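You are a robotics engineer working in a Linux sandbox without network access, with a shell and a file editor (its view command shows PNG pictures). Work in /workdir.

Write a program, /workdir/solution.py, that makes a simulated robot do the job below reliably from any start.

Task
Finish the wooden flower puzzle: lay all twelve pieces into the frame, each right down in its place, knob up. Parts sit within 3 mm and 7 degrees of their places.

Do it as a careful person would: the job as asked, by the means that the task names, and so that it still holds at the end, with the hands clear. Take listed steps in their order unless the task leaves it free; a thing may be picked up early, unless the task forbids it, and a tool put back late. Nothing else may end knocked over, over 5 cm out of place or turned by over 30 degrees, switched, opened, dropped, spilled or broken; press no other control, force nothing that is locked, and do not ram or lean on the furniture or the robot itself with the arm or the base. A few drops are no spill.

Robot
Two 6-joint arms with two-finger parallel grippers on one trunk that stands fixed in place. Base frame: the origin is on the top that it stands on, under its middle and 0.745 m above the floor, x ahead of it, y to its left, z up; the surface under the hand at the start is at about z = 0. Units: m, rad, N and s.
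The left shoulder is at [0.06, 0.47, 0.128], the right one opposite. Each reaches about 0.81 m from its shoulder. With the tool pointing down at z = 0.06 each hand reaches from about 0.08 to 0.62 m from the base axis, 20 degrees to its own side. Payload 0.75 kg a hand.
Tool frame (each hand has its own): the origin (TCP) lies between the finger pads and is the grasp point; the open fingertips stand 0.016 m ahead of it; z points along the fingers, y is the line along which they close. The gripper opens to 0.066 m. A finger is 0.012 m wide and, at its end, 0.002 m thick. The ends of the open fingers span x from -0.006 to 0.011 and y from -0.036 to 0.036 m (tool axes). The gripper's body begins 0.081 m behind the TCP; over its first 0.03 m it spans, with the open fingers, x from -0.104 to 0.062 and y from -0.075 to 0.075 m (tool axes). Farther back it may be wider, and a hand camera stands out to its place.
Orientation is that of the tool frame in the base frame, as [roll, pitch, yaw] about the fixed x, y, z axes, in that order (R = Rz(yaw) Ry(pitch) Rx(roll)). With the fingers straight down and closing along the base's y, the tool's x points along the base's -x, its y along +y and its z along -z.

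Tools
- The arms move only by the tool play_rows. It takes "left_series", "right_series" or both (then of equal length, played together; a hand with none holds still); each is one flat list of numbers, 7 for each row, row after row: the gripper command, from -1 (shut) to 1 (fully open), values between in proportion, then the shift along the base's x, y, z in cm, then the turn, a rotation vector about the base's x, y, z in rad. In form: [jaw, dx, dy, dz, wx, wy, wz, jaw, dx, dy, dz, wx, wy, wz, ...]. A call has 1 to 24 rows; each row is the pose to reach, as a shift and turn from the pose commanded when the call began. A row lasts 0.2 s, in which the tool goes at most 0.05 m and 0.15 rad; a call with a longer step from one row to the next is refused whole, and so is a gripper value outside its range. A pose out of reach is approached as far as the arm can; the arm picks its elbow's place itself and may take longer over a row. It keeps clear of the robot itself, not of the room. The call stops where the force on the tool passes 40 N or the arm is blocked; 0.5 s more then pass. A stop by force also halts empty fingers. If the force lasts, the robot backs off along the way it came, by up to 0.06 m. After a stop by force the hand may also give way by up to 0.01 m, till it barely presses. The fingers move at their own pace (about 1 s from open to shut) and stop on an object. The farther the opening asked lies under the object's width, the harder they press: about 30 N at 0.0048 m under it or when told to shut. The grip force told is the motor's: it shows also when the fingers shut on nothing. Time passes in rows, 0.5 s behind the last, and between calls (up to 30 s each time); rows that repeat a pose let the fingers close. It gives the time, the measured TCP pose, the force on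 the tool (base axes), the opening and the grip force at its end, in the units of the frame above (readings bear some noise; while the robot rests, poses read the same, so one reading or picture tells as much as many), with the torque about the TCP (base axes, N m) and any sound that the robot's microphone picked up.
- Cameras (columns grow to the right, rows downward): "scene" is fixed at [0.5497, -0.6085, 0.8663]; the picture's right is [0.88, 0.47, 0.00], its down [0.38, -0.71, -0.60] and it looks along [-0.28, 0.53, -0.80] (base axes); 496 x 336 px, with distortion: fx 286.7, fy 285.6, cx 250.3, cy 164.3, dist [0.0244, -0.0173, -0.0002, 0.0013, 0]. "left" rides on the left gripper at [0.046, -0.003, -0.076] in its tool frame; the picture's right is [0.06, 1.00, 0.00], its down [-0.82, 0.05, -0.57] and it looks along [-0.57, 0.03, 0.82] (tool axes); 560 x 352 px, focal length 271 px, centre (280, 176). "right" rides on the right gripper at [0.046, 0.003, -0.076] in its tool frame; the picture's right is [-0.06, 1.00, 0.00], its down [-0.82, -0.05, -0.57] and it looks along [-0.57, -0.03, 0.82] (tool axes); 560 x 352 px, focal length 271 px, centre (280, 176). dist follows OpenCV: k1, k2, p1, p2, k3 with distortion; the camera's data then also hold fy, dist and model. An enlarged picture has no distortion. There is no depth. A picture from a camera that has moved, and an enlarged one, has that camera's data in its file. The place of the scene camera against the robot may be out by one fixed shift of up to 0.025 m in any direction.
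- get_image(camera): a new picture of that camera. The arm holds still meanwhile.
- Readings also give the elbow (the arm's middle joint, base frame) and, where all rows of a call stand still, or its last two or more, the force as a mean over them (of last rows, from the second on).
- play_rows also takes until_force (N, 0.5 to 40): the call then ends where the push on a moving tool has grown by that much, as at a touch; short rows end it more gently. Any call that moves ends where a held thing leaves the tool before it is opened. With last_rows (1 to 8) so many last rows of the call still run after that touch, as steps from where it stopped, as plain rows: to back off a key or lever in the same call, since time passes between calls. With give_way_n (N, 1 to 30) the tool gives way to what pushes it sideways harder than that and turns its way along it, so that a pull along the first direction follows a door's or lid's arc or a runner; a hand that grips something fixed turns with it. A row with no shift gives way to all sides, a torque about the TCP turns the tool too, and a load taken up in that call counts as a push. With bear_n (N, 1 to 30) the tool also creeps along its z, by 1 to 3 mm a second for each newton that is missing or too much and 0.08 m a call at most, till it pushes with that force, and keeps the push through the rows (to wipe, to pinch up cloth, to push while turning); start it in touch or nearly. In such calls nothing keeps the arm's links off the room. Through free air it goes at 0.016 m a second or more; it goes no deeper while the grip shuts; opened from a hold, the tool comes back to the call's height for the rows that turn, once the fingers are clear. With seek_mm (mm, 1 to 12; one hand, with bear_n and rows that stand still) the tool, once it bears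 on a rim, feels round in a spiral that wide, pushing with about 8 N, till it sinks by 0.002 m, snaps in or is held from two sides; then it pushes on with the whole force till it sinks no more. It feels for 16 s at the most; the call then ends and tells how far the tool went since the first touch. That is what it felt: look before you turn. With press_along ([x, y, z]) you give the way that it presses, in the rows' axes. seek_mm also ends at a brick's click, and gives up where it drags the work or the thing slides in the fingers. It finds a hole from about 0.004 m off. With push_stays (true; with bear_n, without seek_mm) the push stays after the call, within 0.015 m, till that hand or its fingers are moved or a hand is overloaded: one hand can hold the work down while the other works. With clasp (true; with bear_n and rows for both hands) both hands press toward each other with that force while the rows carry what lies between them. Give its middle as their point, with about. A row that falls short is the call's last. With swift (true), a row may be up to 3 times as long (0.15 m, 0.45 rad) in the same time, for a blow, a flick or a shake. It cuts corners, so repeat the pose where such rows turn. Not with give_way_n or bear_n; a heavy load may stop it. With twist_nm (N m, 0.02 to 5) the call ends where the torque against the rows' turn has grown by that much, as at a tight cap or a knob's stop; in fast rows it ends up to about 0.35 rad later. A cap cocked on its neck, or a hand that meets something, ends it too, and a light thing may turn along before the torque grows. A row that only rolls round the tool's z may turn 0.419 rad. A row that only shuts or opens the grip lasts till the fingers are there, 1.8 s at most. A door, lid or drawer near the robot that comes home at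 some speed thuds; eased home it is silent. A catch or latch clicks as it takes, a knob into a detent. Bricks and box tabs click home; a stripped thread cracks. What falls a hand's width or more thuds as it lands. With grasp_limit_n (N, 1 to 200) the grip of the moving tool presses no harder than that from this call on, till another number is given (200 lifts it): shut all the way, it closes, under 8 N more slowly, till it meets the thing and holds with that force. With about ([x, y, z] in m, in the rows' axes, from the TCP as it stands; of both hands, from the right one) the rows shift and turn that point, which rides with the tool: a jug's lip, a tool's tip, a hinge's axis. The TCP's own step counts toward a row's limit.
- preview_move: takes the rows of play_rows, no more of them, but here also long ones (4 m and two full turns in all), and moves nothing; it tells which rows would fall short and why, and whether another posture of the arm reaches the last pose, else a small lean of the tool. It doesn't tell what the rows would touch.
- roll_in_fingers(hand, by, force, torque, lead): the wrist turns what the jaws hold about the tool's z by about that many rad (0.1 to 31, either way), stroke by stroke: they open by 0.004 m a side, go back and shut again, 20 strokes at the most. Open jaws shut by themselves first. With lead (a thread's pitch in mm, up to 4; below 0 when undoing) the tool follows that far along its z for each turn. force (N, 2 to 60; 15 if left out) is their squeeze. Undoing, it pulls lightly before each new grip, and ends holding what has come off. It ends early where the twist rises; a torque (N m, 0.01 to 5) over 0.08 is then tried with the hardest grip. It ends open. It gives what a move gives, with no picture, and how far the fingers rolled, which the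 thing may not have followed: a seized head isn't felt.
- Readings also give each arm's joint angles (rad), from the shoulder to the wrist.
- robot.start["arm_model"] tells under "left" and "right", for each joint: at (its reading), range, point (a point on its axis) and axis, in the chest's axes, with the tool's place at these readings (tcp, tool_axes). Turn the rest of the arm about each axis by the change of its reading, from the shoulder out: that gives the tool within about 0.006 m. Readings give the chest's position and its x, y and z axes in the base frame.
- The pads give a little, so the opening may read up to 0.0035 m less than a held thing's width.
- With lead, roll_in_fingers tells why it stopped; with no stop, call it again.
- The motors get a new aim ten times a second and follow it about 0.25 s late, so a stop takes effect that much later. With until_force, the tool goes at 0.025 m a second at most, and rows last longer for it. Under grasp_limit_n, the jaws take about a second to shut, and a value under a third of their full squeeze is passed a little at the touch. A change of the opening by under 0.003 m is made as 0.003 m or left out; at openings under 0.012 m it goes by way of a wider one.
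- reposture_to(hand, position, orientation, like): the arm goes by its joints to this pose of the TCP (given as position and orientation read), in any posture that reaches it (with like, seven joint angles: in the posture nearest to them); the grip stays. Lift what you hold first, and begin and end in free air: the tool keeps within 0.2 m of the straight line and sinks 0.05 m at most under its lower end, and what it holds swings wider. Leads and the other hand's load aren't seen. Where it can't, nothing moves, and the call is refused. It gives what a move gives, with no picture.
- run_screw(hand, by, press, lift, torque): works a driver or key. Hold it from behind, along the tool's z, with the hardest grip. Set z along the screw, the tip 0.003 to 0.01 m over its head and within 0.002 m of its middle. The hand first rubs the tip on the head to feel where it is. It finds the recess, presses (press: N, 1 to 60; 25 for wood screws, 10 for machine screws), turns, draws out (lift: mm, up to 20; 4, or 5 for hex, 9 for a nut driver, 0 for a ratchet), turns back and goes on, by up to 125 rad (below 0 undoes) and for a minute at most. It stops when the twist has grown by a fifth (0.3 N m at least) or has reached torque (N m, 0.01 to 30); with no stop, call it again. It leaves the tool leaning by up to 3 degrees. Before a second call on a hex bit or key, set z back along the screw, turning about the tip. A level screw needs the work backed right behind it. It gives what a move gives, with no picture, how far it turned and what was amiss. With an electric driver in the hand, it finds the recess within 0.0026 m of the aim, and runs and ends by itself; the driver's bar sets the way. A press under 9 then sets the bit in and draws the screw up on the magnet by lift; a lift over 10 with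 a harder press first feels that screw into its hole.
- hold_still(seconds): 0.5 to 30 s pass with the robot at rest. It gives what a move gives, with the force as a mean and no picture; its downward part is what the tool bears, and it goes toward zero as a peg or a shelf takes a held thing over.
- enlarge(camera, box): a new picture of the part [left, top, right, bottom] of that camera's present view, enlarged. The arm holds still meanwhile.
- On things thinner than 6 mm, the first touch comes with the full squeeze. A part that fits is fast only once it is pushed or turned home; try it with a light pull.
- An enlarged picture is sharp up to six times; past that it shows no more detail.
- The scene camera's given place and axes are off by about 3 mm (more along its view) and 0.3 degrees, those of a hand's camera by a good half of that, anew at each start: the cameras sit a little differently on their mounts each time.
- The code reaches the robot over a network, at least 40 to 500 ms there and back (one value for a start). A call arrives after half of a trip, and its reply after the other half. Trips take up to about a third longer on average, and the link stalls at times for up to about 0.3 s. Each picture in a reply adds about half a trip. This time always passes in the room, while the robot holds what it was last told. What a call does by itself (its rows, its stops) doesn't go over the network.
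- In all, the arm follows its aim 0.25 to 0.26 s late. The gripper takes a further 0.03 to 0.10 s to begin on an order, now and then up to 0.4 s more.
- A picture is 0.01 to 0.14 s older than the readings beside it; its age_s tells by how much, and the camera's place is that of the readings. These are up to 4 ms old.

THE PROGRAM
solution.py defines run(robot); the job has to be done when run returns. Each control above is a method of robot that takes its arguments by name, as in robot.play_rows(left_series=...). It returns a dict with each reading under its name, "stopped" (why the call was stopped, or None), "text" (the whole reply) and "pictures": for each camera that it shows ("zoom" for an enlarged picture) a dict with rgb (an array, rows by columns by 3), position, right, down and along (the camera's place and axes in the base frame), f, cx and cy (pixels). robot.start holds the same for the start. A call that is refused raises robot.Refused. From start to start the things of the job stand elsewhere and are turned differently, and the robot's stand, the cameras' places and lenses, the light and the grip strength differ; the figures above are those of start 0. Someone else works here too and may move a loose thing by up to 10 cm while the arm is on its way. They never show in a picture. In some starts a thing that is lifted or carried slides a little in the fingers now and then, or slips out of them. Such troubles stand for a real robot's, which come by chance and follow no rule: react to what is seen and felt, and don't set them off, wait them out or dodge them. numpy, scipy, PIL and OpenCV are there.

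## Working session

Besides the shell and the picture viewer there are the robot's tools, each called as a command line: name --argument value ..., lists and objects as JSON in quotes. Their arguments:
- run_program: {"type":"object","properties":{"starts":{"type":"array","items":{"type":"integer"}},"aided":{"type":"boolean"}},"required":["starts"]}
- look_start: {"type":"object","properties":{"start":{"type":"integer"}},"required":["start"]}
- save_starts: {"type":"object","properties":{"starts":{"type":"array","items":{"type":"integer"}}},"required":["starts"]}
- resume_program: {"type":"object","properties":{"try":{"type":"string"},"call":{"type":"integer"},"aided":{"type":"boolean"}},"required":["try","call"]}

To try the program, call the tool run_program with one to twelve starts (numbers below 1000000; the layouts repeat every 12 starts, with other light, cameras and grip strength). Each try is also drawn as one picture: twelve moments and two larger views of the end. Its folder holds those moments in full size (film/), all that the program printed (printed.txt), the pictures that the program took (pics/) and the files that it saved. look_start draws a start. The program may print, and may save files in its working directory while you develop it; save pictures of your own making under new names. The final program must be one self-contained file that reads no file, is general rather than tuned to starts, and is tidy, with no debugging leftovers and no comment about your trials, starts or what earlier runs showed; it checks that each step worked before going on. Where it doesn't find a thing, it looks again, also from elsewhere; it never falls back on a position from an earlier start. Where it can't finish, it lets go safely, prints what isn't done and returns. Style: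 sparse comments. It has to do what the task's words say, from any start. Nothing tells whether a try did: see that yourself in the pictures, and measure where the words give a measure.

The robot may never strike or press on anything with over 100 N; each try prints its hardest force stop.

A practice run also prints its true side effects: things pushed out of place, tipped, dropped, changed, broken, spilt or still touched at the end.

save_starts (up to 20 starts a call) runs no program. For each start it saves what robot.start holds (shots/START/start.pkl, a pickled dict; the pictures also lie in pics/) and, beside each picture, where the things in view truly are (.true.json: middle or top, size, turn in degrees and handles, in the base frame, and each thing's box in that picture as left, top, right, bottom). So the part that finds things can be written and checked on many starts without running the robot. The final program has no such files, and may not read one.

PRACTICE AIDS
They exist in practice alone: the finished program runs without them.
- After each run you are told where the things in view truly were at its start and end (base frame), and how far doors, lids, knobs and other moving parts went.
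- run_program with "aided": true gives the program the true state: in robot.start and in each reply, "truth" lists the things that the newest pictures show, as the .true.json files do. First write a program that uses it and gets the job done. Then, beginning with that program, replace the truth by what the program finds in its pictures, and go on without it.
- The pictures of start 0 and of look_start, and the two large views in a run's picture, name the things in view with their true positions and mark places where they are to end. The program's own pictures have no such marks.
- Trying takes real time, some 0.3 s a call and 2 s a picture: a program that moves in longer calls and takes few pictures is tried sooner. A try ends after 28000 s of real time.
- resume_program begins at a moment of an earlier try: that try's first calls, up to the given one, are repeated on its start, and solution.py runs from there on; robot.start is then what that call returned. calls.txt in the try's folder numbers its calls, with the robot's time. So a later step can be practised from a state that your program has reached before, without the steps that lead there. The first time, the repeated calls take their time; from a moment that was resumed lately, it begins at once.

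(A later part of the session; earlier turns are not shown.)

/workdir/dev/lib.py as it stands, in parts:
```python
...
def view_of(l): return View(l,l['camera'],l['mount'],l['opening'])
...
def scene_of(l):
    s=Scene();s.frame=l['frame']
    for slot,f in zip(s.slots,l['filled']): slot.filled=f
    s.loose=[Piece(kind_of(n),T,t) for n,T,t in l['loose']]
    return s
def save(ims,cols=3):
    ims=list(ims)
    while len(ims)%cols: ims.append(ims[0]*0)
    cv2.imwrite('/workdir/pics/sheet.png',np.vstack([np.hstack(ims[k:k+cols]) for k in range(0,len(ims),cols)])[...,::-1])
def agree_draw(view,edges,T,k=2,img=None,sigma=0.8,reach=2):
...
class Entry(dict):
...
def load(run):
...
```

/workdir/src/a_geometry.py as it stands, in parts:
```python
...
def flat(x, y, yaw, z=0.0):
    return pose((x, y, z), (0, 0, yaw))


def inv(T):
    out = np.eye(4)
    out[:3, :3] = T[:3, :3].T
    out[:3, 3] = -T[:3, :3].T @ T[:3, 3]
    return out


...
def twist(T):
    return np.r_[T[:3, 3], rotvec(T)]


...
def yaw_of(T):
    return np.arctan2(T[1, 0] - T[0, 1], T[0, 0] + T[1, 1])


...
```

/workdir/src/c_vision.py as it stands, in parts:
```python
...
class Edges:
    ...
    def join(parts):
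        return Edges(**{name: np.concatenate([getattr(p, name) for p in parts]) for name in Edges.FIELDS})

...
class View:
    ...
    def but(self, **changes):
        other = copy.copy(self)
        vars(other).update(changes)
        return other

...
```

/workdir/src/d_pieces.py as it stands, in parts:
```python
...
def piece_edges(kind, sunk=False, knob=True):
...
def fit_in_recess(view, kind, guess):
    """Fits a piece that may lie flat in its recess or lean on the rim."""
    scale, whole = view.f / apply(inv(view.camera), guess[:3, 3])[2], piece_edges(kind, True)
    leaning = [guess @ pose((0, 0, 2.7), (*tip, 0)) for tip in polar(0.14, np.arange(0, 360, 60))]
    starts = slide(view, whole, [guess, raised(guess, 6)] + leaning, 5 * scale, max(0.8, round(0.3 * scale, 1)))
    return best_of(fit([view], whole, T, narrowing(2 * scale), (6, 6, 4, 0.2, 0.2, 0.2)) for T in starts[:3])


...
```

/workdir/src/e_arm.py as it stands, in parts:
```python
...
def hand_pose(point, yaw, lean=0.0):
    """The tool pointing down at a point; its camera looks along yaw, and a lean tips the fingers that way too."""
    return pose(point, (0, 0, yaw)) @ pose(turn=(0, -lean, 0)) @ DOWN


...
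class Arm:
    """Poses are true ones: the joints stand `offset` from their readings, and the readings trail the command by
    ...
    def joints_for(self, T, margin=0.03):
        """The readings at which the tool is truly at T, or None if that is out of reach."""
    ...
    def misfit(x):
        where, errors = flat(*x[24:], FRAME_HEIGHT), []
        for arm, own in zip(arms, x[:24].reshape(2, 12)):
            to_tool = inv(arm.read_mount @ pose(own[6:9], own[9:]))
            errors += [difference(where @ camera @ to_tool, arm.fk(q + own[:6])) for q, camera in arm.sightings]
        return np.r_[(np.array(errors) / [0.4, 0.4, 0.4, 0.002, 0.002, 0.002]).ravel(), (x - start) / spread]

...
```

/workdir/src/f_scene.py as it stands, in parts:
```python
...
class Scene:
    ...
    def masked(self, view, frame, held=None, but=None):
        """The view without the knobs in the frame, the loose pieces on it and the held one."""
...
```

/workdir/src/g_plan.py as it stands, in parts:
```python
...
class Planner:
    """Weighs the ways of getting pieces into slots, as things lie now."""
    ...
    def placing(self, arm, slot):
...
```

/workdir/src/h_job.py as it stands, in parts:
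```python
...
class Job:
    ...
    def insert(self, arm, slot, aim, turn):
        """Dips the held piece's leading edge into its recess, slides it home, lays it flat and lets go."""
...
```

```bash
cd /workdir; cat > dev/reach.py <<'EOF'
import sys;sys.path.insert(0,'dev')
from lib import *
class R: pass
import os
print(os.listdir('shots'))
for s in range(12):
    try: st=pickle.load(open(f'shots/{s}/start.pkl','rb'))
    except Exception as e: print(s,e);continue
    r=R();r.start=st
    tj=json.load(open(glob.glob(f'shots/{s}/pics/*scene.true.json')[0]))
    if s==0: print(json.dumps(tj)[:1500])
EOF
python dev/reach.py; python - <<'EOF'
import sys;sys.path.insert(0,'dev')
from lib import *
L=load('025_start9');l=L[900];print(l['frame']);
for s,k in zip(Scene().slots,l['filled']): print(s.kind.name,(l['frame']@s.place)[:3,3],k is not None)
EOF
```

```text
['3', '8', '5', '9', '2', '11', '6', '7', '0', '10', '4', '1']
{"time_s": 0.0, "things": [{"name": "puzzle frame", "centre": [0.308, -0.021, 0.009], "size": [0.28, 0.21, 0.018], "yaw": 162.0, "tilt": 0, "foot_top_z": [0.0, 0.018], "box": [224, 136, 319, 208]}, {"name": "yellow petal piece", "centre": [0.463, 0.173, 0.022], "size": [0.041, 0.042, 0.027], "yaw": 125.0, "tilt": 0, "foot_top_z": [0.008, 0.035], "box": [323, 140, 335, 149]}, {"name": "yellow petal piece", "centre": [0.344, 0.272, 0.022], "size": [0.041, 0.042, 0.027], "yaw": 84.0, "tilt": 0, "foot_top_z": [0.008, 0.035], "box": [304, 114, 314, 123]}, {"name": "yellow petal piece", "centre": [0.192, 0.367, 0.019], "size": [0.041, 0.042, 0.027], "yaw": -60.0, "tilt": 21, "foot_top_z": [-0.003, 0.042], "box": [281, 89, 290, 97]}, {"name": "yellow petal piece", "centre": [0.465, -0.424, 0.022], "size": [0.041, 0.042, 0.027], "yaw": 158.0, "tilt": 0, "foot_top_z":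 [0.008, 0.035], "box": [252, 283, 267, 299]}, {"name": "yellow petal piece", "centre": [0.354, -0.411, 0.022], "size": [0.041, 0.042, 0.027], "yaw": 24.0, "tilt": 0, "foot_top_z": [0.008, 0.035], "box": [219, 259, 234, 274]}, {"name": "yellow petal piece", "centre": [0.232, -0.272, 0.022], "size": [0.041, 0.042, 0.027], "yaw": 174.0, "tilt": 0, "foot_top_z": [0.008, 0.035], "box": [211, 205, 224, 216]}, {"name": "orange middle piece", "centre": [0.353, -0.3, 0.022], "size": [0.036, 0.041, 0.027], "yaw": -80.0, "tilt": 0, "foot_top_z": [0.008, 0.035], "box": [239, 228, 251, 241]}, {"name": "large leaf piece", "centre": [0
[[  0.97  -0.23  -0.   395.99]
 [  0.23   0.97  -0.   -18.03]
 [  0.     0.     1.    17.35]
 [  0.     0.     0.     1.  ]]
large leaf [384.84 -95.84  18.74] True
long leaf [300.8  -45.18  18.52] True
broad leaf [349.14  -2.54  18.8 ] True
small leaf [434.48 -49.92  19.03] True
stalk [344.8  -65.15  18.65] True
petal [487.92  55.47  19.47] True
petal [454.06  70.89  19.37] True
petal [423.78  49.27  19.21] True
petal [427.36  12.24  19.14] True
petal [461.22  -3.17  19.24] True
petal [491.5   18.44  19.41] False
middle [457.64  33.86  19.31] False
```

```bash
cd /workdir; cat > dev/reach.py <<'EOF'
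import sys;sys.path.insert(0,'dev')
from lib import *
class R: pass
def arms_of(s):
    r=R();r.start=pickle.load(open(f'shots/{s}/start.pkl','rb'))
    return [Arm(r,'right'),Arm(r,'left')]
def frame_of(s):
    tj=json.load(open(glob.glob(f'shots/{s}/pics/*scene.true.json')[0]))
    t=tj['things'][0]
    return flat(t['centre'][0]*1e3,t['centre'][1]*1e3,np.radians(t['yaw']),18),tj['things']
if __name__=='__main__':
  for s in range(12):
    arms=arms_of(s);sc=Scene();sc.frame,th=frame_of(s)
    p=Planner(arms,sc)
    print(s,sc.frame[:2,3],round(np.degrees(yaw_of(sc.frame))),' '.join('/'.join(f'{min(p.placing(a,sl).min(),9.9):.1f}' for a in arms) for sl in sc.slots))
EOF
python dev/reach.py
```

```text
0 [308. -21.] 162 0.1/0.1 0.0/0.3 0.0/0.3 0.1/0.0 0.2/0.1 0.1/0.2 0.1/0.1 0.1/0.1 0.0/0.1 0.0/0.0 0.0/0.1 0.1/0.1
1 [354.  -9.] -89 0.1/0.1 0.6/0.0 0.2/0.0 0.0/0.1 0.3/0.3 0.1/9.9 0.0/9.9 0.1/0.4 0.0/0.3 0.0/0.4 0.1/9.9 0.1/9.9
2 [334.  -9.] -176 0.3/0.0 0.2/0.3 0.0/0.3 0.1/0.1 0.6/0.1 0.1/0.1 0.1/0.3 0.1/0.3 0.0/0.1 0.0/0.1 0.1/0.1 0.0/0.1
3 [371. -35.] 3 0.0/9.9 0.1/0.1 0.0/0.0 0.0/9.9 0.2/0.3 9.9/0.3 9.9/0.2 0.3/0.2 0.1/0.2 0.1/9.9 0.3/9.9 0.5/0.3
4 [330.  80.] -90 0.3/0.1 9.9/0.1 9.9/0.0 0.1/0.0 9.9/0.3 0.1/0.3 0.2/0.1 0.4/0.1 0.2/0.0 0.1/0.1 0.1/0.1 0.1/0.1
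5 [331. -28.] -86 0.1/0.0 0.3/0.1 0.1/0.0 0.0/0.1 0.1/0.2 0.1/9.9 0.0/9.9 0.0/0.4 0.0/0.3 0.0/0.4 0.1/9.9 0.1/9.9
6 [342.  -9.] -7 0.0/0.2 0.1/0.0 0.0/0.0 0.1/0.3 0.2/0.1 9.9/0.3 9.9/0.1 0.3/0.1 0.1/0.1 0.2/0.3 0.2/0.9 0.3/0.1
7 [326. -17.] -87 0.1/0.0 0.3/0.1 0.1/0.0 0.0/0.1 0.1/0.2 0.1/9.9 0.0/9.9 0.0/0.3 0.0/0.3 0.0/0.3 0.1/9.9 0.1/9.9
8 [341.  -6.] 17 0.0/0.3 0.0/0.0 0.0/0.0 0.0/0.3 0.3/0.2 9.9/0.2 9.9/0.1 0.3/0.1 0.2/0.1 0.3/0.1 0.5/0.1 9.9/0.1
9 [403. -21.] 12 0.0/9.9 0.0/0.1 0.0/0.1 0.1/9.9 0.3/0.3 9.9/0.3 9.9/0.2 0.4/0.2 0.3/0.2 0.4/9.9 9.9/9.9 9.9/0.2
10 [318. -20.] -89 0.1/0.0 0.3/0.1 0.1/0.0 0.0/0.1 0.2/0.3 0.1/9.9 0.1/9.9 0.0/0.3 0.0/0.3 0.0/0.3 0.1/9.9 0.1/9.9
11 [323. -21.] -88 0.1/0.0 0.3/0.1 0.1/0.0 0.0/0.1 0.1/0.2 0.1/9.9 0.0/9.9 0.0/0.3 0.0/0.3 0.0/0.4 0.1/9.9 0.1/9.9
```

```bash
cd /workdir; python - <<'EOF'
import sys;sys.path.insert(0,'dev')
from lib import *
for run in ['025_start2','025_start5','025_start10','025_start3','025_start4','025_start9','024_start0','024_start1','023_start0','023_start1']:
    L=load(run);print('##',run,len(L))
    last={}
    for i,l in enumerate(L):
        if not l['truth']: continue
        th=l['truth']['things'] if isinstance(l['truth'],dict) else l['truth']
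        for t in th:
            n=t['name']
            if 'petal' in n: continue
            c=np.array(t['centre'])*1e3
            if n in last and np.linalg.norm(c-last[n])>12 and not (l['load'] and l['load'] in n) and (abs(c[2]-last[n][2])<3) and c[2]<25:
                print(i,round(l['time']),l['tag'],n,last[n],c)
            last[n]=c
    del L
EOF
python - <<'EOF'
import sys;sys.path.insert(0,'dev')
from reach import *
a=arms_of(0)[1];print(a.points,a.home[:3,3],a.limits)
print(np.linalg.norm(a.points[2]-a.points[1]),np.linalg.norm(a.points[4]-a.points[2]),np.linalg.norm(a.home[:3,3]-a.points[4]))
for lean in (0,.12,.24,.36,.48,.6,.7):
  out=[]
  for z in (40,95):
   for sg in (1,-1):
    for r in range(800,400,-2):
        b=-0.8
        T=hand_pose((60+r*np.cos(b),470+r*np.sin(b),z),b+(sg<0)*3.0,sg*lean)
        if a.joints_for(T,0.05) is not None: break
    out.append(r)
  print(lean,out)
EOF
```

```text
## 025_start2 199
## 025_start5 296
## 025_start10 290
49 270 inspect broad leaf piece [ 268. -367.   22.] [ 297. -317.   22.]
50 273 inspect broad leaf piece [ 297. -317.   22.] [ 313. -290.   22.]
## 025_start3 1024
938 5338 pick broad leaf piece [ 175. -386.   14.] [ 142. -329.   14.]
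## 025_start4 1649
## 025_start9 970
272 1739 pick small leaf piece [249. 256.  22.] [304. 221.  22.]
## 024_start0 13
## 024_start1 87
## 023_start0 79
## 023_start1 79
[[ 60.  470.   80. ]
 [ 60.  470.  128. ]
 [124.  393.3 417.1]
 [249.8 242.6 455.2]
 [312.7 167.3 474.3]
 [311.3 169.  369.5]] [310.2 170.5 274.6] [[-3.05  3.05]
 [-1.82  1.22]
 [ 0.03  3.11]
 [-3.05  3.05]
 [-1.83  2.2 ]
 [-3.05  3.05]]
305.87203206569905 299.92587417560355 199.74128266334927
0 [590, 590, 576, 576]
0.12 [614, 614, 600, 600]
0.24 [638, 638, 626, 624]
0.36 [662, 662, 650, 650]
0.48 [686, 684, 674, 674]
0.6 [708, 706, 698, 696]
0.7 [726, 724, 716, 716]
```

```bash
cd /workdir; cat > dev/dk.py <<'EOF'
import sys,re,glob
kind=sys.argv[1]
for pat in sys.argv[2:]:
  for run in sorted(glob.glob('/workdir/runs/'+pat)):
    on=False
    for l in open(run+'/notes.txt'):
        m=re.match(r'\[(\d+) (\d+)s\] (\S+) ?(.*)',l)
        if not m: continue
        i,t,tag,rest=m.groups()
        if tag=='=====': on=rest.startswith(kind); head=run.split('/')[-1]+' '+i+' '+rest
        if on and tag=='descent' and rest.startswith('way'):
            st=re.findall(r'(\w)\(([^)]*)\)',rest)
            ls=[k for k,s in enumerate(st) if s[0]=='l']
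            keep=st[max(0,(ls[-1] if ls else 0)-2):]
            print(head,' '.join(rest.split()[:2]));print('   ',' '.join(f'{a}({b})' for a,b in keep))
        if on and tag=='check!' and kind in rest: print('    ',rest)
EOF
python dev/dk.py stalk '025_*'
```

```text
025_start10 77 stalk 4 left 0.33 None False [285.   0.] way-103 cam61
    l(0.3 1.1 z7.6 y1 t13 F2) l(0.3 1.1 z7.4 y1 t13 F2) l(0.4 1.5 z6.3 y1 t13 F3) s(-0.9 1.7 z5.9 y-3 t163 F3) s(0.1 1.9 z5.3 y-1 t155 F6) s(-0.0 1.9 z5.3 y-3 t154 F6) s(0.0 1.9 z5.3 y-3 t150 F2) s(0.2 1.9 z5.3 y-3 t148 F3) v(2.2 0.9 z5.7 y-2 t112 F2) v(4.1 -0.1 z5.1 y-3 t88 F3) v(4.4 -0.4 z5.1 y-1 t62 F3) v(5.1 -0.8 z4.9 y-7 t34 F3) v(5.4 -1.1 z5.1 y-6 t11 F4) v(5.7 -1.3 z5.1 y-3 t-13 F3) p(5.8 -1.3 z5.1 y-3 t-14 F5) r(5.8 -1.3 z5.0 y-3 t-21 F5) r(5.1 -0.5 z4.1 y-6 t-23 F8)
     stalk 4 None 0.19 77 2.2 [ -4.4   4.8   9.9 -93.4  91.1 -17.2]
     stalk 4 None 0.13 62 2.0 [   3.5    7.9    5.7   96.4 -285.5  -50.2]
     stalk 4 None 0.31 90 2.4 [ -3.1  -0.7   6.1 -11.9  97.9   1.2]
     stalk 4 None 0.21 116 2.3 [  -0.7    0.9    2.5 -207.9  232.7  -11.6]
025_start10 97 stalk 4 left 0.37 None False [105.    6.9] way-103 cam-117
    l(0.6 -0.5 z7.6 y3 t7 F1) l(0.9 -0.1 z6.3 y3 t7 F1) l(0.8 0.3 z4.8 y3 t7 F1) s(-0.2 0.3 z4.4 y9 t155 F2) s(-0.3 0.2 z4.4 y9 t155 F3) s(-0.4 0.2 z4.2 y13 t146 F3) s(-0.4 0.2 z3.5 y7 t139 F0) p(-0.5 0.2 z3.2 y7 t139 F0) p(-0.5 -0.3 z1.7 y7 t139 F2) s(-0.5 -0.3 z1.5 y5 t137 F1) p(-0.5 -0.3 z1.5 y5 t136 F2) v(-0.7 -0.5 z1.2 y3 t114 F2) v(-0.5 -0.2 z0.6 y1 t81 F4) v(-0.2 -0.2 z0.5 y6 t57 F-1) v(0.1 -0.1 z0.2 y5 t34 F1) v(0.5 0.0 z-0.3 y1 t-2 F2) p(0.5 0.1 z-0.4 y-0 t-4 F5)
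     stalk 4 1.16 0.44 84 2.1 [ -0.7   0.1   0.2 -90.3  11.4   5.7]
     stalk 4 0.64 0.45 87 2.1 [-0.8  0.5  0.8  2.3  9.1  1.7]
025_start2 75 stalk 4 left 0.23 None False [285.   -6.9] way-6 cam161
    l(-0.0 -0.0 z7.8 y2 t7 F0) l(-0.3 -0.5 z7.9 y-1 t7 F-1) l(-0.0 -0.6 z6.9 y-1 t6 F3) s(-0.1 -0.8 z6.4 y-2 t149 F-0) p(-0.3 -0.7 z3.9 y-3 t149 F0) p(-0.3 -0.6 z3.2 y-3 t147 F1) p(-0.3 -0.6 z3.1 y-2 t146 F4) s(-0.2 -0.7 z3.1 y-4 t144 F5) s(-0.1 -0.6 z3.1 y-4 t141 F3) s(1.1 -0.8 z3.2 y-5 t132 F1) p(1.1 -0.7 z3.1 y-5 t132 F5) v(1.4 -0.6 z3.0 y-10 t107 F5) v(1.7 -0.3 z2.9 y-14 t83 F3) v(2.0 -0.5 z2.8 y-19 t55 F2) v(1.9 -0.6 z2.7 y-23 t27 F3) v(1.9 -0.4 z2.8 y-25 t-1 F3) p(2.0 -0.3 z2.8 y-26 t-4 F2) p(2.1 -0.3 z2.8 y-25 t-6 F4) r(2.3 -0.4 z2.8 y-21 t-12 F3) r(1.9 -0.3 z2.9 y-20 t-9 F3) p(2.0 -0.4 z2.8 y-19 t-12 F4)
     stalk 4 0.92 0.42 123 2.0 [  1.2   1.2  -0.2  57.9 -12.3  -2. ]
025_start3 777 stalk 4 left 0.63 None False [255.   13.8] way163 cam-2
    l(0.6 -0.2 z7.4 y1 t2 F0) l(1.1 -0.3 z5.1 y0 t-2 F-0) l(0.8 -0.5 z4.8 y-1 t0 F-0) s(0.0 -0.7 z2.9 y1 t145 F-0) p(0.0 -0.7 z2.8 y1 t145 F1) p(0.1 -0.6 z1.9 y2 t144 F-0) p(-0.2 -0.9 z0.9 y1 t147 F2) s(-0.2 -0.9 z0.9 y1 t147 F-1) p(-0.2 -0.9 z0.9 y1 t147 F1) p(-0.2 -0.8 z0.9 y1 t147 F2) s(-0.3 -0.5 z0.7 y1 t148 F6) s(-0.3 -0.6 z0.7 y5 t147 F4) s(0.0 -0.5 z0.7 y2 t145 F0) p(0.1 -0.6 z0.7 y2 t145 F3) v(3.0 -0.0 z0.6 y7 t116 F0) v(3.1 -0.4 z0.4 y4 t84 F2) v(3.3 -0.4 z0.4 y3 t53 F3) v(3.4 -0.4 z0.3 y4 t29 F4) v(3.6 -0.5 z0.1 y7 t2 F4)
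     stalk 4 0.84 0.56 81 2.1 [-0.3 -0.1  1.2 -0.4  8.9 -2.8]
025_start4 1403 stalk 4 left 0.4 None False [105.   0.] way-92 cam-105
    l(0.8 0.0 z6.8 y1 t-8 F-1) l(0.7 0.9 z6.6 y2 t-9 F1) l(-0.5 1.4 z4.6 y2 t-9 F1) s(-2.1 1.2 z4.2 y1 t141 F1) p(-2.1 1.2 z4.1 y1 t141 F5) s(-2.1 1.4 z4.1 y-1 t140 F4) s(-2.0 1.5 z4.0 y-0 t138 F3) s(-1.2 1.6 z3.8 y-4 t128 F4) s(1.1 1.1 z2.7 y-7 t119 F3) v(3.3 0.1 z2.1 y3 t93 F1) v(4.6 -0.1 z1.3 y4 t61 F5) v(5.1 -0.5 z1.5 y5 t29 F2) v(5.8 -0.8 z1.3 y-0 t3 F-1) p(5.9 -0.8 z1.3 y2 t-1 F2) p(5.9 -0.8 z1.3 y2 t-1 F4)
     stalk 4 3.87 0.52 83 2.2 [-1.2  2.4  6.6 43.  27.5 12.2]
     stalk 4 None 0.31 87 2.1 [  -0.7    2.     2.3 -265.8  -72.7   -3.2]
     stalk 4 4.67 0.72 109 2.2 [  -0.9    1.3    2.1 -439.1    7.2   22.2]
025_start4 1418 stalk 4 left 0.82 None False [75.  13.8] way-92 cam-79
    l(-0.1 0.1 z6.6 y-4 t2 F0) l(-0.1 -0.3 z5.8 y-4 t2 F1) l(-0.0 -0.2 z5.1 y-4 t2 F4) s(-1.4 -0.1 z5.1 y-5 t147 F5) s(-0.8 0.4 z5.0 y-7 t142 F3) s(0.1 0.9 z4.7 y-11 t138 F3) s(1.0 -0.3 z3.5 y-3 t131 F0) p(1.0 -0.2 z3.3 y-5 t126 F1) p(1.0 0.3 z2.2 y-7 t126 F1) p(0.9 0.2 z1.6 y-7 t126 F4) s(0.8 0.3 z1.6 y-7 t126 F7) v(1.5 -1.1 z1.9 y-4 t91 F-3) v(1.6 -1.1 z1.6 y-6 t64 F1) v(1.7 -1.0 z1.4 y-9 t33 F4) v(2.0 -1.1 z1.0 y-4 t-2 F4)
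     stalk 4 4.77 0.43 81 2.2 [  -0.6    1.6    3.  -189.4   62.   -12.2]
     stalk 4 4.5 0.53 89 2.1 [ -0.7  -0.5   3.8 -99.6  60.9  17.2]
025_start4 1437 stalk 4 left 0.91 None False [150.    6.9] way-92 cam-151
    l(0.8 0.3 z7.2 y6 t-1 F0) l(0.8 0.3 z7.0 y6 t-1 F2) l(0.8 0.4 z6.4 y7 t-3 F4) s(-0.6 0.4 z6.2 y10 t144 F2) s(-0.4 -0.0 z6.2 y8 t142 F1) p(-0.4 -0.0 z6.2 y8 t142 F4) s(-0.4 -0.0 z6.2 y6 t141 F3) s(-0.1 -0.2 z6.0 y6 t132 F4) s(-0.0 -0.1 z5.9 y4 t125 F6) v(2.1 -1.0 z6.3 y3 t90 F-1) v(1.9 -0.8 z4.5 y0 t62 F1) v(1.7 -0.9 z4.0 y-1 t31 F3) v(2.0 -0.8 z3.9 y1 t1 F4) r(2.2 -0.5 z1.9 y4 t-8 F2) p(2.2 -0.5 z1.8 y4 t-8 F4)
     stalk 4 4.2 0.42 80 2.3 [  -0.8    1.4    2.3 -175.    57.    -8.3]
     stalk 4 0.4 0.54 91 2.1 [-0.8  0.6  0.2  2.8  4.   2. ]
025_start5 51 stalk 4 left 0.28 None False [285.   0.] way-105 cam61
    l(-0.0 -0.5 z6.6 y-7 t5 F0) l(-0.1 -0.6 z6.5 y-7 t5 F3) l(-0.1 -0.5 z6.4 y-9 t5 F6) s(-1.5 -0.5 z6.4 y-12 t155 F4) s(-1.5 -0.4 z6.4 y-14 t151 F4) s(-0.9 -0.3 z6.4 y-19 t141 F5) s(-0.8 -0.3 z6.4 y-20 t139 F4) s(-0.0 -0.3 z6.1 y-26 t128 F1) p(0.4 -0.2 z6.1 y-28 t126 F5) v(1.7 -0.2 z6.0 y-24 t96 F1) v(2.4 -0.4 z6.0 y-18 t65 F2) v(2.8 -0.5 z5.9 y-16 t30 F3) v(3.1 -0.6 z6.4 y-21 t-3 F3) r(3.5 1.6 z6.2 y-11 t-11 F3) r(4.7 1.2 z2.8 y-12 t-16 F-1) p(4.6 0.8 z2.8 y-12 t-13 F3) p(4.6 0.8 z2.7 y-12 t-13 F2) p(4.6 1.0 z2.7 y-12 t-13 F5)
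     stalk 4 1.71 0.44 82 2.2 [ 0.7 -0.1  1.7 14.2 29.5 -7.5]
     stalk 4 None 0.38 85 1.9 [   1.7   -1.7    5.1 -174.8   67.3   12.2]
     stalk 4 1.6 0.64 92 2.5 [-0.6 -0.8  2.2  8.9 18.4  6.2]
025_start5 66 stalk 4 right 0.13 None False [270.   -6.9] way23 cam-156
    l(-0.4 0.9 z7.2 y-2 t-3 F3) l(-0.2 0.9 z7.0 y-2 t-4 F2) l(-0.1 0.8 z6.8 y-2 t-8 F4) s(-2.1 1.0 z6.9 y-4 t144 F-1) p(-1.3 0.8 z6.9 y-3 t141 F1) p(-1.3 0.8 z6.9 y-3 t141 F3) s(-0.3 0.6 z6.9 y-4 t137 F3) s(1.5 -0.2 z6.8 y-4 t128 F4) v(2.2 -0.2 z6.5 y-2 t99 F5) v(2.3 0.0 z6.7 y-2 t58 F4) v(2.7 -0.0 z6.8 y2 t30 F4) v(2.4 -0.3 z7.4 y8 t-3 F3) r(2.2 1.4 z7.2 y5 t-4 F1) p(2.3 1.5 z7.1 y5 t-8 F5) r(0.9 0.1 z6.0 y5 t-6 F-1) p(0.8 0.2 z6.0 y5 t-6 F1) p(0.8 0.2 z6.0 y3 t-6 F1) p(1.4 0.0 z4.8 y3 t-8 F3) p(1.4 0.0 z4.7 y3 t-8 F5)
025_start5 66 stalk 4 right 0.13 None False [270.   -6.9] way23 cam-155
    l(0.1 -0.3 z8.1 y3 t-21 F2) l(0.3 -0.4 z7.6 y6 t-23 F1) l(0.2 -0.5 z6.6 y6 t-24 F6) s(-1.3 -0.5 z6.6 y7 t126 F0) p(-1.3 -0.5 z6.6 y9 t126 F4) s(0.5 -1.0 z4.9 y12 t120 F5) s(0.6 -1.0 z4.9 y12 t118 F3) s(1.7 -0.8 z3.2 y13 t111 F0) p(2.0 -1.0 z2.7 y13 t109 F1) p(2.7 -1.0 z2.0 y12 t105 F6) v(3.3 -0.9 z2.0 y13 t80 F3) v(3.7 -0.8 z1.9 y16 t55 F3) v(3.8 -0.7 z2.1 y16 t23 F3) v(4.1 -0.5 z2.2 y16 t0 F3) p(4.2 -0.5 z2.1 y18 t-2 F4)
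     stalk 4 3.11 0.69 117 2.0 [  -1.2    1.2    0.  -201.5   47.    12.8]
     stalk 4 3.6 0.73 115 2.2 [  -1.6    1.     2.4 -193.9   30.7    3.9]
025_start5 87 stalk 4 left 0.44 None False [105.    6.9] way-106 cam-120
    l(-0.5 2.5 z10.3 y1 t6 F2) l(-0.4 1.9 z7.9 y2 t7 F3) l(-0.7 2.3 z7.1 y2 t7 F3) s(-1.5 1.3 z5.6 y-0 t154 F1) p(-1.5 1.0 z5.0 y2 t154 F2) s(-0.2 1.0 z3.8 y-3 t148 F2) s(-0.2 0.9 z3.5 y-3 t146 F3) s(0.0 0.3 z2.7 y-6 t141 F0) p(0.1 0.2 z2.6 y-5 t140 F2) s(0.0 0.4 z2.3 y-6 t138 F4) v(-0.1 0.4 z2.0 y-7 t109 F-0) v(0.0 0.3 z1.6 y-5 t80 F0) v(0.2 0.3 z1.6 y-7 t52 F2) v(0.5 0.4 z0.9 y-6 t28 F1) v(0.4 0.7 z-0.0 y-7 t-3 F2) p(0.4 0.8 z-0.1 y-8 t-7 F4)
     stalk 4 1.6 0.46 84 2.1 [ -0.6   0.2   1.  -72.3  18.3   0.9]
     stalk 4 0.32 0.48 90 2.0 [ 0.1  0.7 -0.5  5.4  1.9 -2.5]
025_start9 793 stalk 4 left 0.55 None False [ 90.  -13.8] way157 cam158
    l(0.4 0.0 z6.1 y-4 t28 F1) l(0.2 0.1 z5.7 y-4 t30 F1) l(-0.1 0.1 z4.4 y-4 t30 F0) s(-1.2 0.6 z3.6 y-2 t178 F-1) p(-1.3 0.7 z3.2 y-2 t178 F1) p(-1.2 0.7 z2.7 y-2 t178 F1) p(-1.4 0.7 z1.7 y-3 t180 F4) s(-1.4 0.7 z1.7 y-2 t182 F-0) p(-1.4 0.8 z1.7 y-2 t182 F3) s(-1.4 0.8 z1.7 y1 t182 F3) s(-0.8 0.9 z1.7 y-3 t179 F0) p(-0.7 0.8 z1.7 y-3 t177 F2) s(-0.2 0.8 z1.5 y0 t173 F2) v(2.8 1.5 z1.5 y2 t138 F1) v(3.1 1.5 z1.3 y1 t111 F3) v(3.3 1.5 z1.1 y-10 t80 F2) v(3.4 1.3 z0.9 y-9 t53 F4) v(3.5 1.5 z0.8 y-10 t22 F2) v(3.7 1.5 z0.7 y-13 t-4 F4)
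     stalk 4 0.38 0.55 93 2.0 [ 0.4  0.4  0.3 -5.6  6.5 -3.5]
```

```bash
cd /workdir; cat > dev/v8.py <<'EOF'
import sys;sys.path.insert(0,'dev')
from lib import *
# run:index:slot ...  overlay of check fits
ims=[];cache_={}
for a in sys.argv[1:]:
    run,i,s=a.split(':');i=int(i);s=int(s)
    if run not in cache_: cache_={run:load(run)}
    l=cache_[run][i];sc=scene_of(l);slot=sc.slots[s];v=view_of(l)
    v=sc.masked(v,sc.frame,but=slot);v=v.but(camera=inv(sc.frame)@v.camera)
    f=fit_in_recess(v,slot.kind,slot.filled)
    print(a,l['tag'],round(f.score,2),f.count,twist(inv(slot.place)@f.T)*K)
    ims.append(agree_draw(v,piece_edges(slot.kind,True),f.T,k=1.6) if 1 else 0)
save(ims,2)
EOF
sed -i 's/k=1.6/k=1.75/' dev/v8.py
python dev/v8.py 025_start5:95:4 025_start5:97:4 025_start5:59:4 025_start5:63:4 025_start5:35:0 025_start5:37:0
```

```text
025_start5:95:4 check 0.46 84 [ -0.55   0.24   0.98 -72.32  18.3    0.93]
025_start5:97:4 check 0.48 90 [ 0.05  0.65 -0.5   5.36  1.93 -2.53]
025_start5:59:4 check 0.44 82 [ 0.69 -0.09  1.69 14.22 29.48 -7.49]
025_start5:63:4 check 0.64 92 [-0.56 -0.83  2.22  8.93 18.44  6.22]
025_start5:35:0 check 0.38 111 [ -0.49   0.36   2.4    0.9   11.3  -17.85]
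025_start5:37:0 check 0.59 144 [ 0.64  0.15  0.82 -1.82  4.45 -7.29]
```

View /workdir/pics/sheet.png

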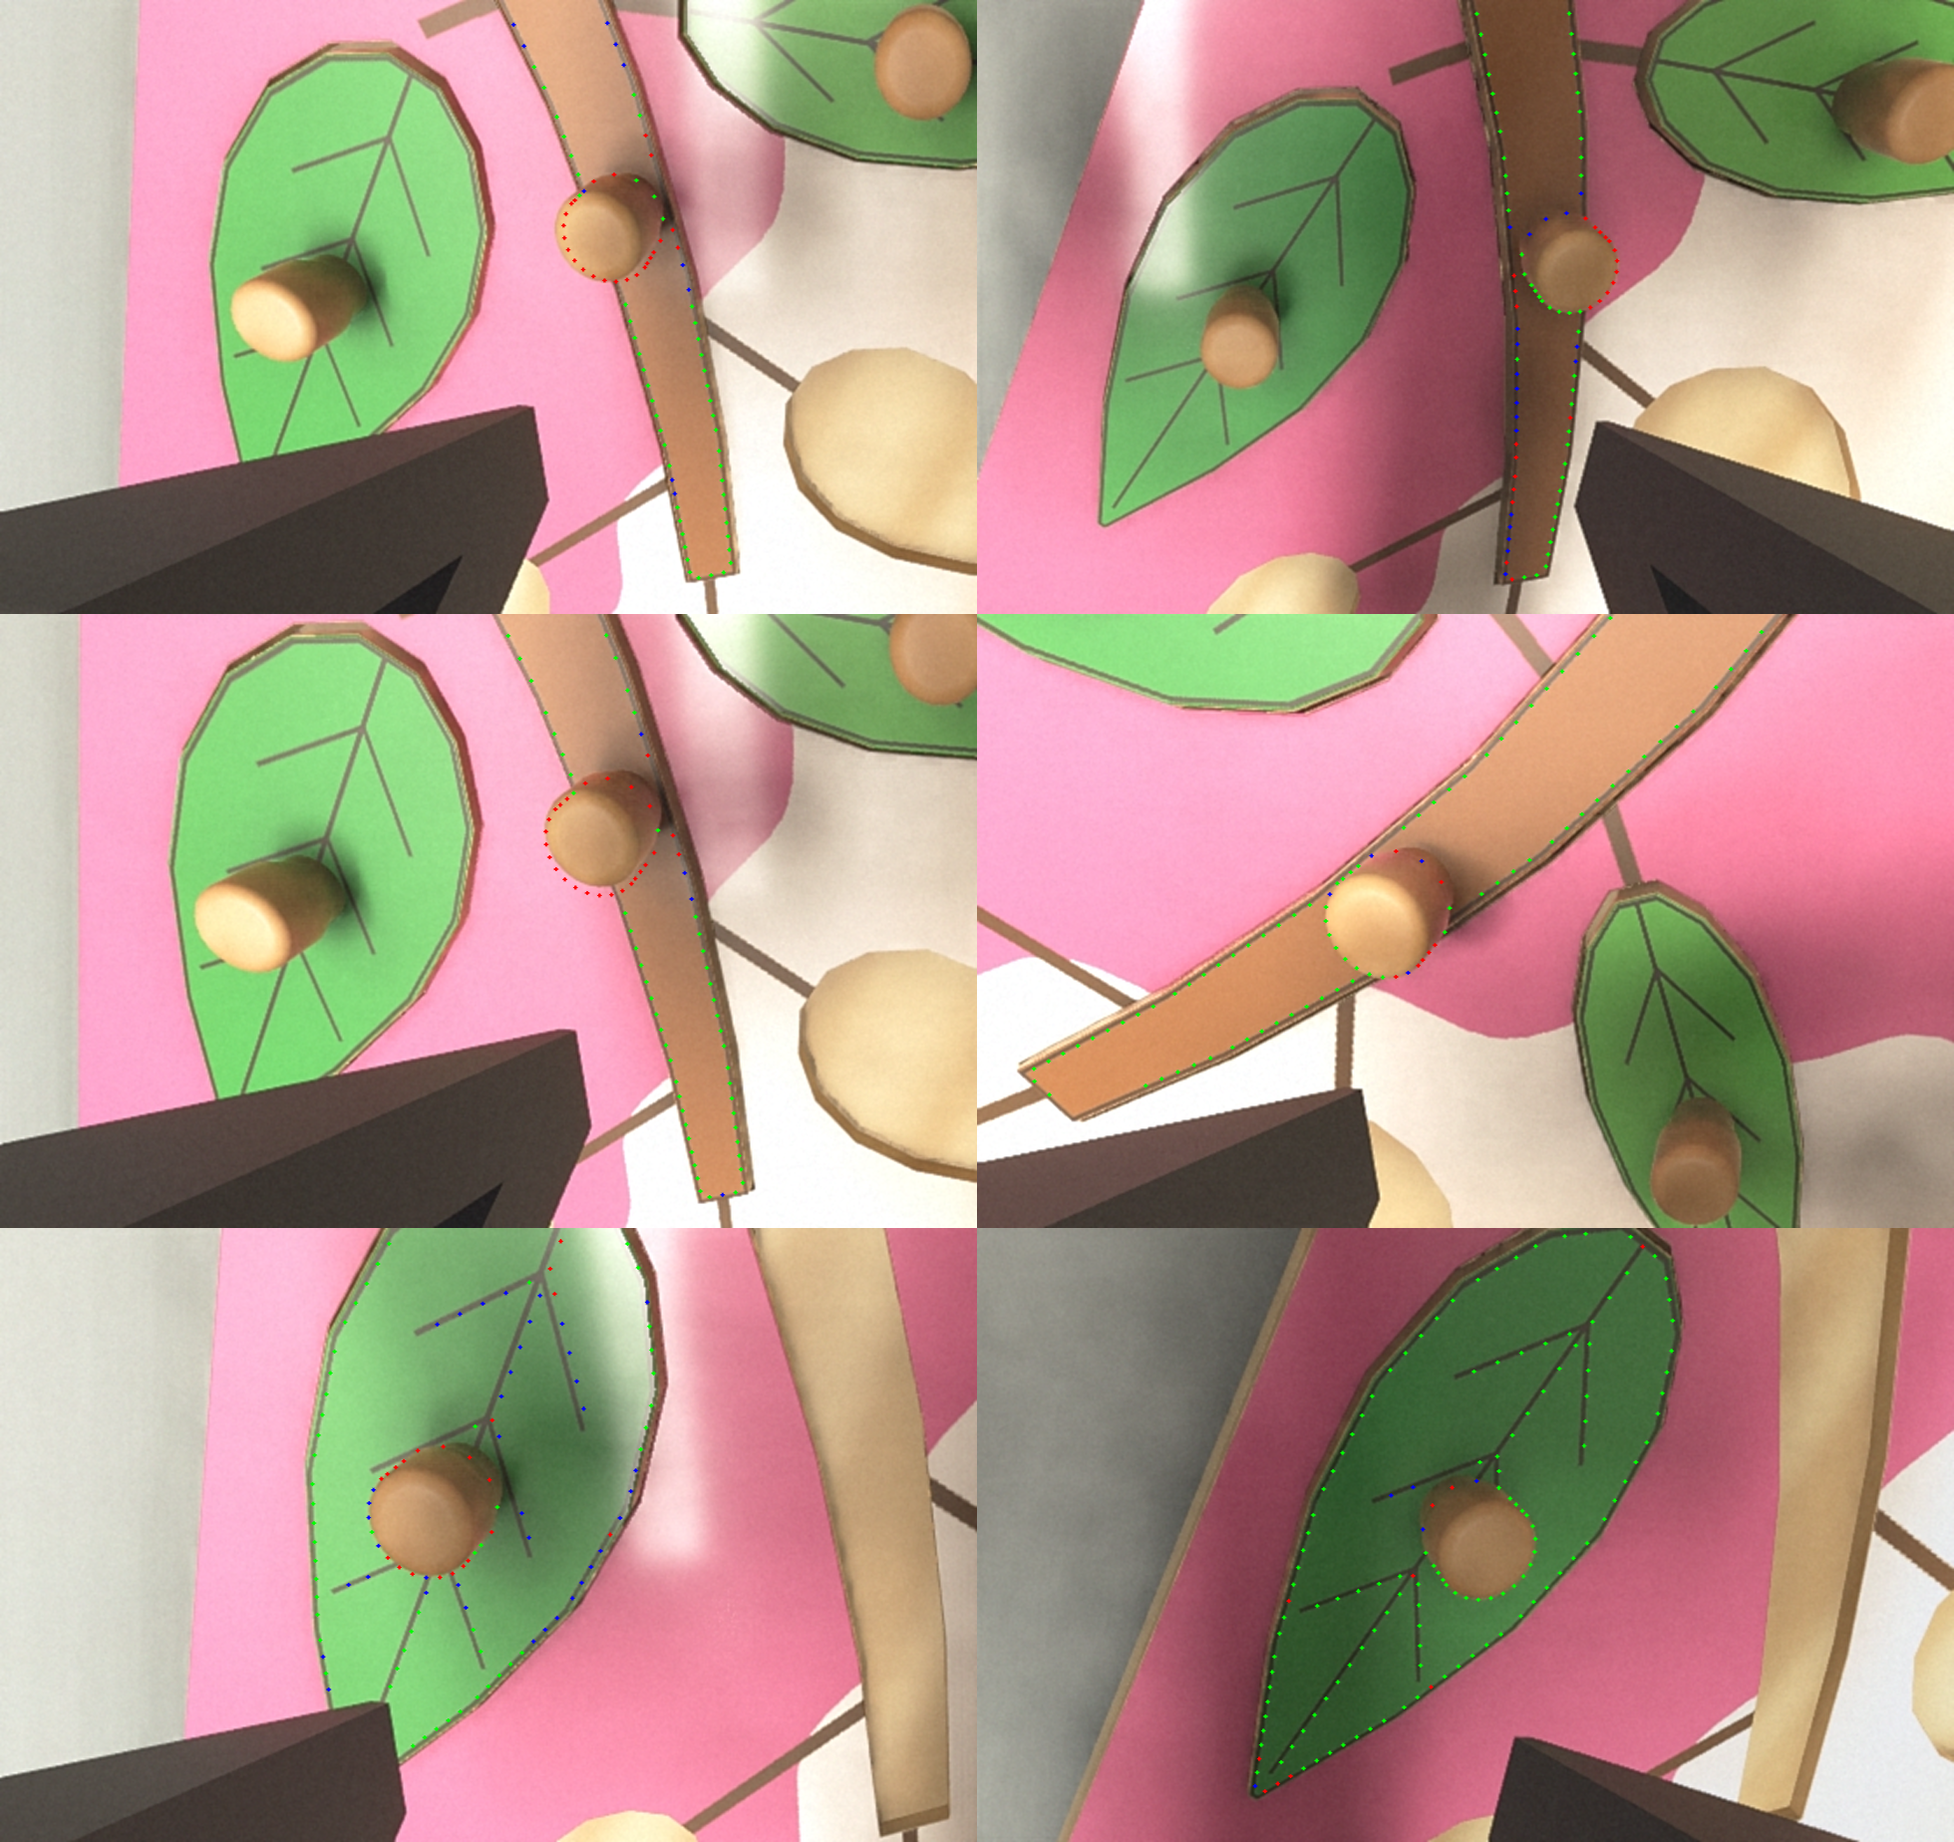

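```bash
cd /workdir; cat > dev/mkchecks.py <<'EOF'
import sys;sys.path.insert(0,'dev')
from lib import *
import re
out=[]
for run in sorted(glob.glob('runs/'+sys.argv[1])):
    notes={}
    for l in open(run+'/notes.txt'):
        m=re.match(r'\[(\d+) \d+s\] check!? (.*?) (\d+) (None|[\d.]+) ',l)
        if m: notes[int(m[1])-1]=int(m[3])
    L=load(run)
    for i,s in notes.items():
        l=L[i];sc=scene_of(l);slot=sc.slots[s]
        th=l['truth'];th=th['things'] if isinstance(th,dict) else th
        T=sc.frame@slot.filled
        c=[t for t in th or [] if slot.kind.name in t['name']]
        if not c: continue
        t=min(c,key=lambda t:np.hypot(*(np.array(t['centre'][:2])*1e3-T[:2,3])))
        out.append((run[5:],i,s,dict(l),t))
    del L
pickle.dump(out,open(sys.argv[2],'wb'));print(len(out))
EOF
python dev/mkchecks.py '025_*' dev/checks.pkl
cat > dev/evchecks.py <<'EOF'
import sys;sys.path.insert(0,'dev')
from lib import *
D=pickle.load(open(sys.argv[1],'rb'))
from collections import defaultdict
res=defaultdict(list)
for run,i,s,l,t in D:
    if len(sys.argv)>2 and not any(w in t['name'] for w in sys.argv[2].split(',')): continue
    l=Entry(l);sc=scene_of(l);slot=sc.slots[s];sc.loose=[]
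    v=sc.masked(view_of(l),sc.frame,but=slot);v=v.but(camera=inv(sc.frame)@v.camera)
    f=fit_in_recess(v,slot.kind,slot.filled)
    seated=t['centre'][2]<0.0275 and t['tilt']<1
    m=slot.misfit(f.T) if f.T is not None else 9
    off=twist(inv(slot.place)@f.T)*K if f.T is not None else np.zeros(6)
    res[slot.kind.name,seated].append((f.score,m,off[2]))
    if seated!=(m<1) or not seated or f.score<0.4: print(run,i,s,'seated' if seated else 'OUT',t['centre'][2],t['tilt'],round(f.score,2),f.count,round(m,2),off.round(1))
for k,r in sorted(res.items()):
    r=np.array(r);print(k,len(r),'score',r[:,0].mean().round(2),r[:,0].min().round(2),'misfit',np.median(r[:,1]).round(2),r[:,1].max().round(2),'z',np.median(r[:,2]).round(2))
EOF
time python dev/evchecks.py dev/checks.pkl
```

```text
282
025_start10 35 0 seated 0.027 0 0.36 110 1.33 [ -0.2   0.7   2.5   2.4  11.  -10.7]
025_start10 85 4 OUT 0.032 0 0.19 77 8.12 [ -4.4   4.8   9.9 -93.4  91.1 -17.2]
025_start10 87 4 OUT 0.032 0 0.13 62 10.78 [   3.5    7.9    5.7   96.4 -285.5  -50.2]
025_start10 89 4 OUT 0.032 0 0.31 90 5.97 [ -3.1  -0.7   6.1 -11.9  97.9   1.2]
025_start10 91 4 OUT 0.032 0 0.21 116 10.04 [  -0.7    0.9    2.5 -207.9  232.7  -11.6]
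025_start10 105 4 seated 0.027 0 0.44 84 1.16 [ -0.7   0.1   0.2 -90.3  11.4   5.7]
025_start10 202 10 OUT 0.03 11 0.68 84 3.36 [   0.7   -0.4    3.4 -174.1  -79.1 -104.2]
025_start10 205 10 OUT 0.03 11 0.74 91 3.36 [   0.8   -0.4    3.5 -174.   -77.2 -102.7]
025_start10 278 4 seated 0.027 0 0.72 115 1.97 [ -1.4   3.   -3.6 -10.8  12.3  12.2]
025_start10 282 4 seated 0.027 0 0.4 87 2.37 [  -1.9    0.7    2.7 -100.8   10.5    5.1]
025_start10 287 4 seated 0.027 0 0.41 79 3.99 [ -0.4  -0.2   3.2 -89.2  56.5  17.9]
025_start10 289 4 seated 0.027 0 0.6 87 1.0 [-1.2  0.3  2.1  8.1  1.1  5.9]
025_start2 35 0 seated 0.027 0 0.39 118 0.51 [ 0.6 -0.4  0.9  1.3 -4.   7.9]
025_start2 70 3 seated 0.027 0 0.36 90 0.79 [  0.6  -0.6   1.3  11.9 -13.6  -2. ]
025_start2 189 3 seated 0.027 0 0.56 89 1.16 [ 0.9 -0.1  2.3  7.4  9.3  1.4]
025_start2 193 4 seated 0.027 0 0.45 117 4.52 [  5.3  -0.4   7.4 -20.6 -33.4 -13.1]
025_start3 801 5 seated 0.027 0 0.63 85 1.98 [-4.6 -1.2  0.3 -7.  12.5 13.2]
025_start3 803 5 seated 0.027 0 0.57 86 2.04 [-4.8 -1.2  0.7  3.3 -1.9 17.8]
025_start3 814 5 seated 0.027 0 0.64 85 1.01 [ -2.3   0.6   0.5  -3.6   9.1 -20.1]
025_start3 816 5 seated 0.027 0 0.6 88 1.1 [ -2.6   0.6   0.8   2.   -1.5 -17. ]
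025_start3 829 5 seated 0.027 0 0.64 79 1.55 [-3.5  1.3  0.5  5.5 -2.  17.2]
025_start3 832 5 seated 0.027 0 0.54 78 1.55 [-3.4  1.5  0.5  0.6 -4.2 13.8]
025_start3 834 5 seated 0.027 0 0.74 82 1.52 [-3.5  1.   0.5  3.5  2.9 15.1]
025_start3 1002 2 seated 0.027 0 0.36 113 0.29 [0.4 0.1 0.5 5.3 0.9 7.6]
025_start3 1013 4 seated 0.027 0 0.54 87 1.93 [ 0.3 -0.9  1.9 -1.9 32.2 10.7]
025_start4 1386 3 seated 0.027 0 0.39 89 1.24 [ -0.3   0.4   2.4   6.  -10.3  -7.6]
025_start4 1411 4 OUT 0.03 25 0.52 83 3.87 [-1.2  2.4  6.6 43.  27.5 12.2]
025_start4 1413 4 OUT 0.03 25 0.31 87 4.89 [  -0.7    2.     2.3 -265.8  -72.7   -3.2]
025_start4 1415 4 OUT 0.03 25 0.72 109 4.67 [  -0.9    1.3    2.1 -439.1    7.2   22.2]
025_start4 1426 4 seated 0.027 0 0.43 81 4.77 [  -0.6    1.6    3.  -189.4   62.   -12.2]
025_start4 1428 4 seated 0.027 0 0.53 89 4.5 [ -0.7  -0.5   3.8 -99.6  60.9  17.2]
025_start4 1445 4 seated 0.027 0 0.42 80 4.2 [  -0.8    1.4    2.3 -175.    57.    -8.3]
025_start4 1568 8 OUT 0.03 11 0.7 91 3.41 [ -1.3   1.    3.9 170.1 102.2  11.8]
025_start4 1570 8 OUT 0.03 11 0.7 91 3.55 [ -0.5   1.3   4.2 171.4 102.7  12.5]
025_start4 1572 8 OUT 0.03 11 0.7 85 3.54 [ -1.2   1.    4.2 168.6  98.8  12.2]
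025_start4 1574 8 OUT 0.03 11 0.75 91 3.54 [ -1.8   1.    4.2 171.4  95.7  12.5]
025_start4 1576 8 OUT 0.03 11 0.72 91 3.43 [ -1.1   0.7   3.9 170.8 101.5  12.4]
025_start5 35 0 seated 0.027 0 0.38 111 1.28 [ -0.5   0.4   2.4   0.9  11.3 -17.9]
025_start5 59 4 seated 0.027 0 0.44 82 1.71 [ 0.7 -0.1  1.7 14.2 29.5 -7.5]
025_start5 61 4 seated 0.027 0 0.38 85 5.85 [   1.7   -1.7    5.1 -174.8   67.3   12.2]
025_start5 63 4 seated 0.027 0 0.64 92 1.6 [-0.6 -0.8  2.2  8.9 18.4  6.2]
025_start5 79 4 OUT 0.029 11 0.69 117 3.11 [  -1.2    1.2    0.  -201.5   47.    12.8]
025_start5 81 4 OUT 0.029 11 0.73 115 3.6 [  -1.6    1.     2.4 -193.9   30.7    3.9]
025_start5 95 4 seated 0.027 0 0.46 84 1.6 [ -0.6   0.2   1.  -72.3  18.3   0.9]
025_start5 204 9 OUT 0.031 12 0.65 84 4.16 [   2.7   -1.2    4.4  -47.7 -210.5  -21.4]
025_start5 208 9 OUT 0.031 12 0.72 91 4.06 [   2.8   -0.4    4.2  -49.  -209.7  -20.2]
025_start5 274 3 seated 0.027 0 0.61 90 1.25 [  1.3   0.3   2.5  -0.4  -8.4 -18.6]
025_start5 285 4 seated 0.027 0 0.71 115 1.91 [ -0.9   3.1  -3.2 -16.4  15.4   7.3]
025_start9 956 2 seated 0.027 0 0.35 114 0.88 [  0.9  -0.2   1.7 -10.5   7.1  11.5]
('broad leaf', True) 13 score 0.57 0.35 misfit 0.39 0.88 z 0.78
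('large leaf', True) 14 score 0.55 0.36 misfit 0.44 1.33 z 0.83
('long leaf', True) 12 score 0.57 0.42 misfit 0.34 0.94 z 0.31
('middle', True) 13 score 0.6 0.49 misfit 0.45 0.61 z 0.23
('petal', False) 9 score 0.71 0.65 misfit 3.54 4.16 z 4.15
('petal', True) 172 score 0.68 0.53 misfit 0.24 2.04 z 0.36
('small leaf', True) 15 score 0.53 0.36 misfit 0.62 1.25 z 1.26
('stalk', False) 9 score 0.42 0.13 misfit 4.89 10.78 z 2.51
('stalk', True) 25 score 0.51 0.38 misfit 1.6 5.85 z 0.98
real	0m46.996s
user	0m53.176s
sys	0m0.373s
```

```bash
cd /workdir; python dev/v8.py 025_start10:278:4 025_start5:285:4 025_start2:193:4 025_start4:1426:4 025_start4:1428:4 025_start5:61:4
```

```text
025_start10:278:4 check 0.69 62 [-1.01  2.29 -2.66 -6.14  7.26  7.63]
025_start5:285:4 check 0.71 115 [ -0.94   3.08  -3.23 -16.43  15.44   7.34]
025_start2:193:4 check 0.45 117 [  5.35  -0.44   7.44 -20.63 -33.4  -13.11]
025_start4:1426:4 check 0.43 81 [  -0.56    1.58    2.99 -189.36   62.05  -12.23]
025_start4:1428:4 check 0.53 89 [ -0.71  -0.48   3.85 -99.65  60.94  17.23]
025_start5:61:4 check 0.38 85 [   1.71   -1.68    5.1  -174.83   67.29   12.17]
```

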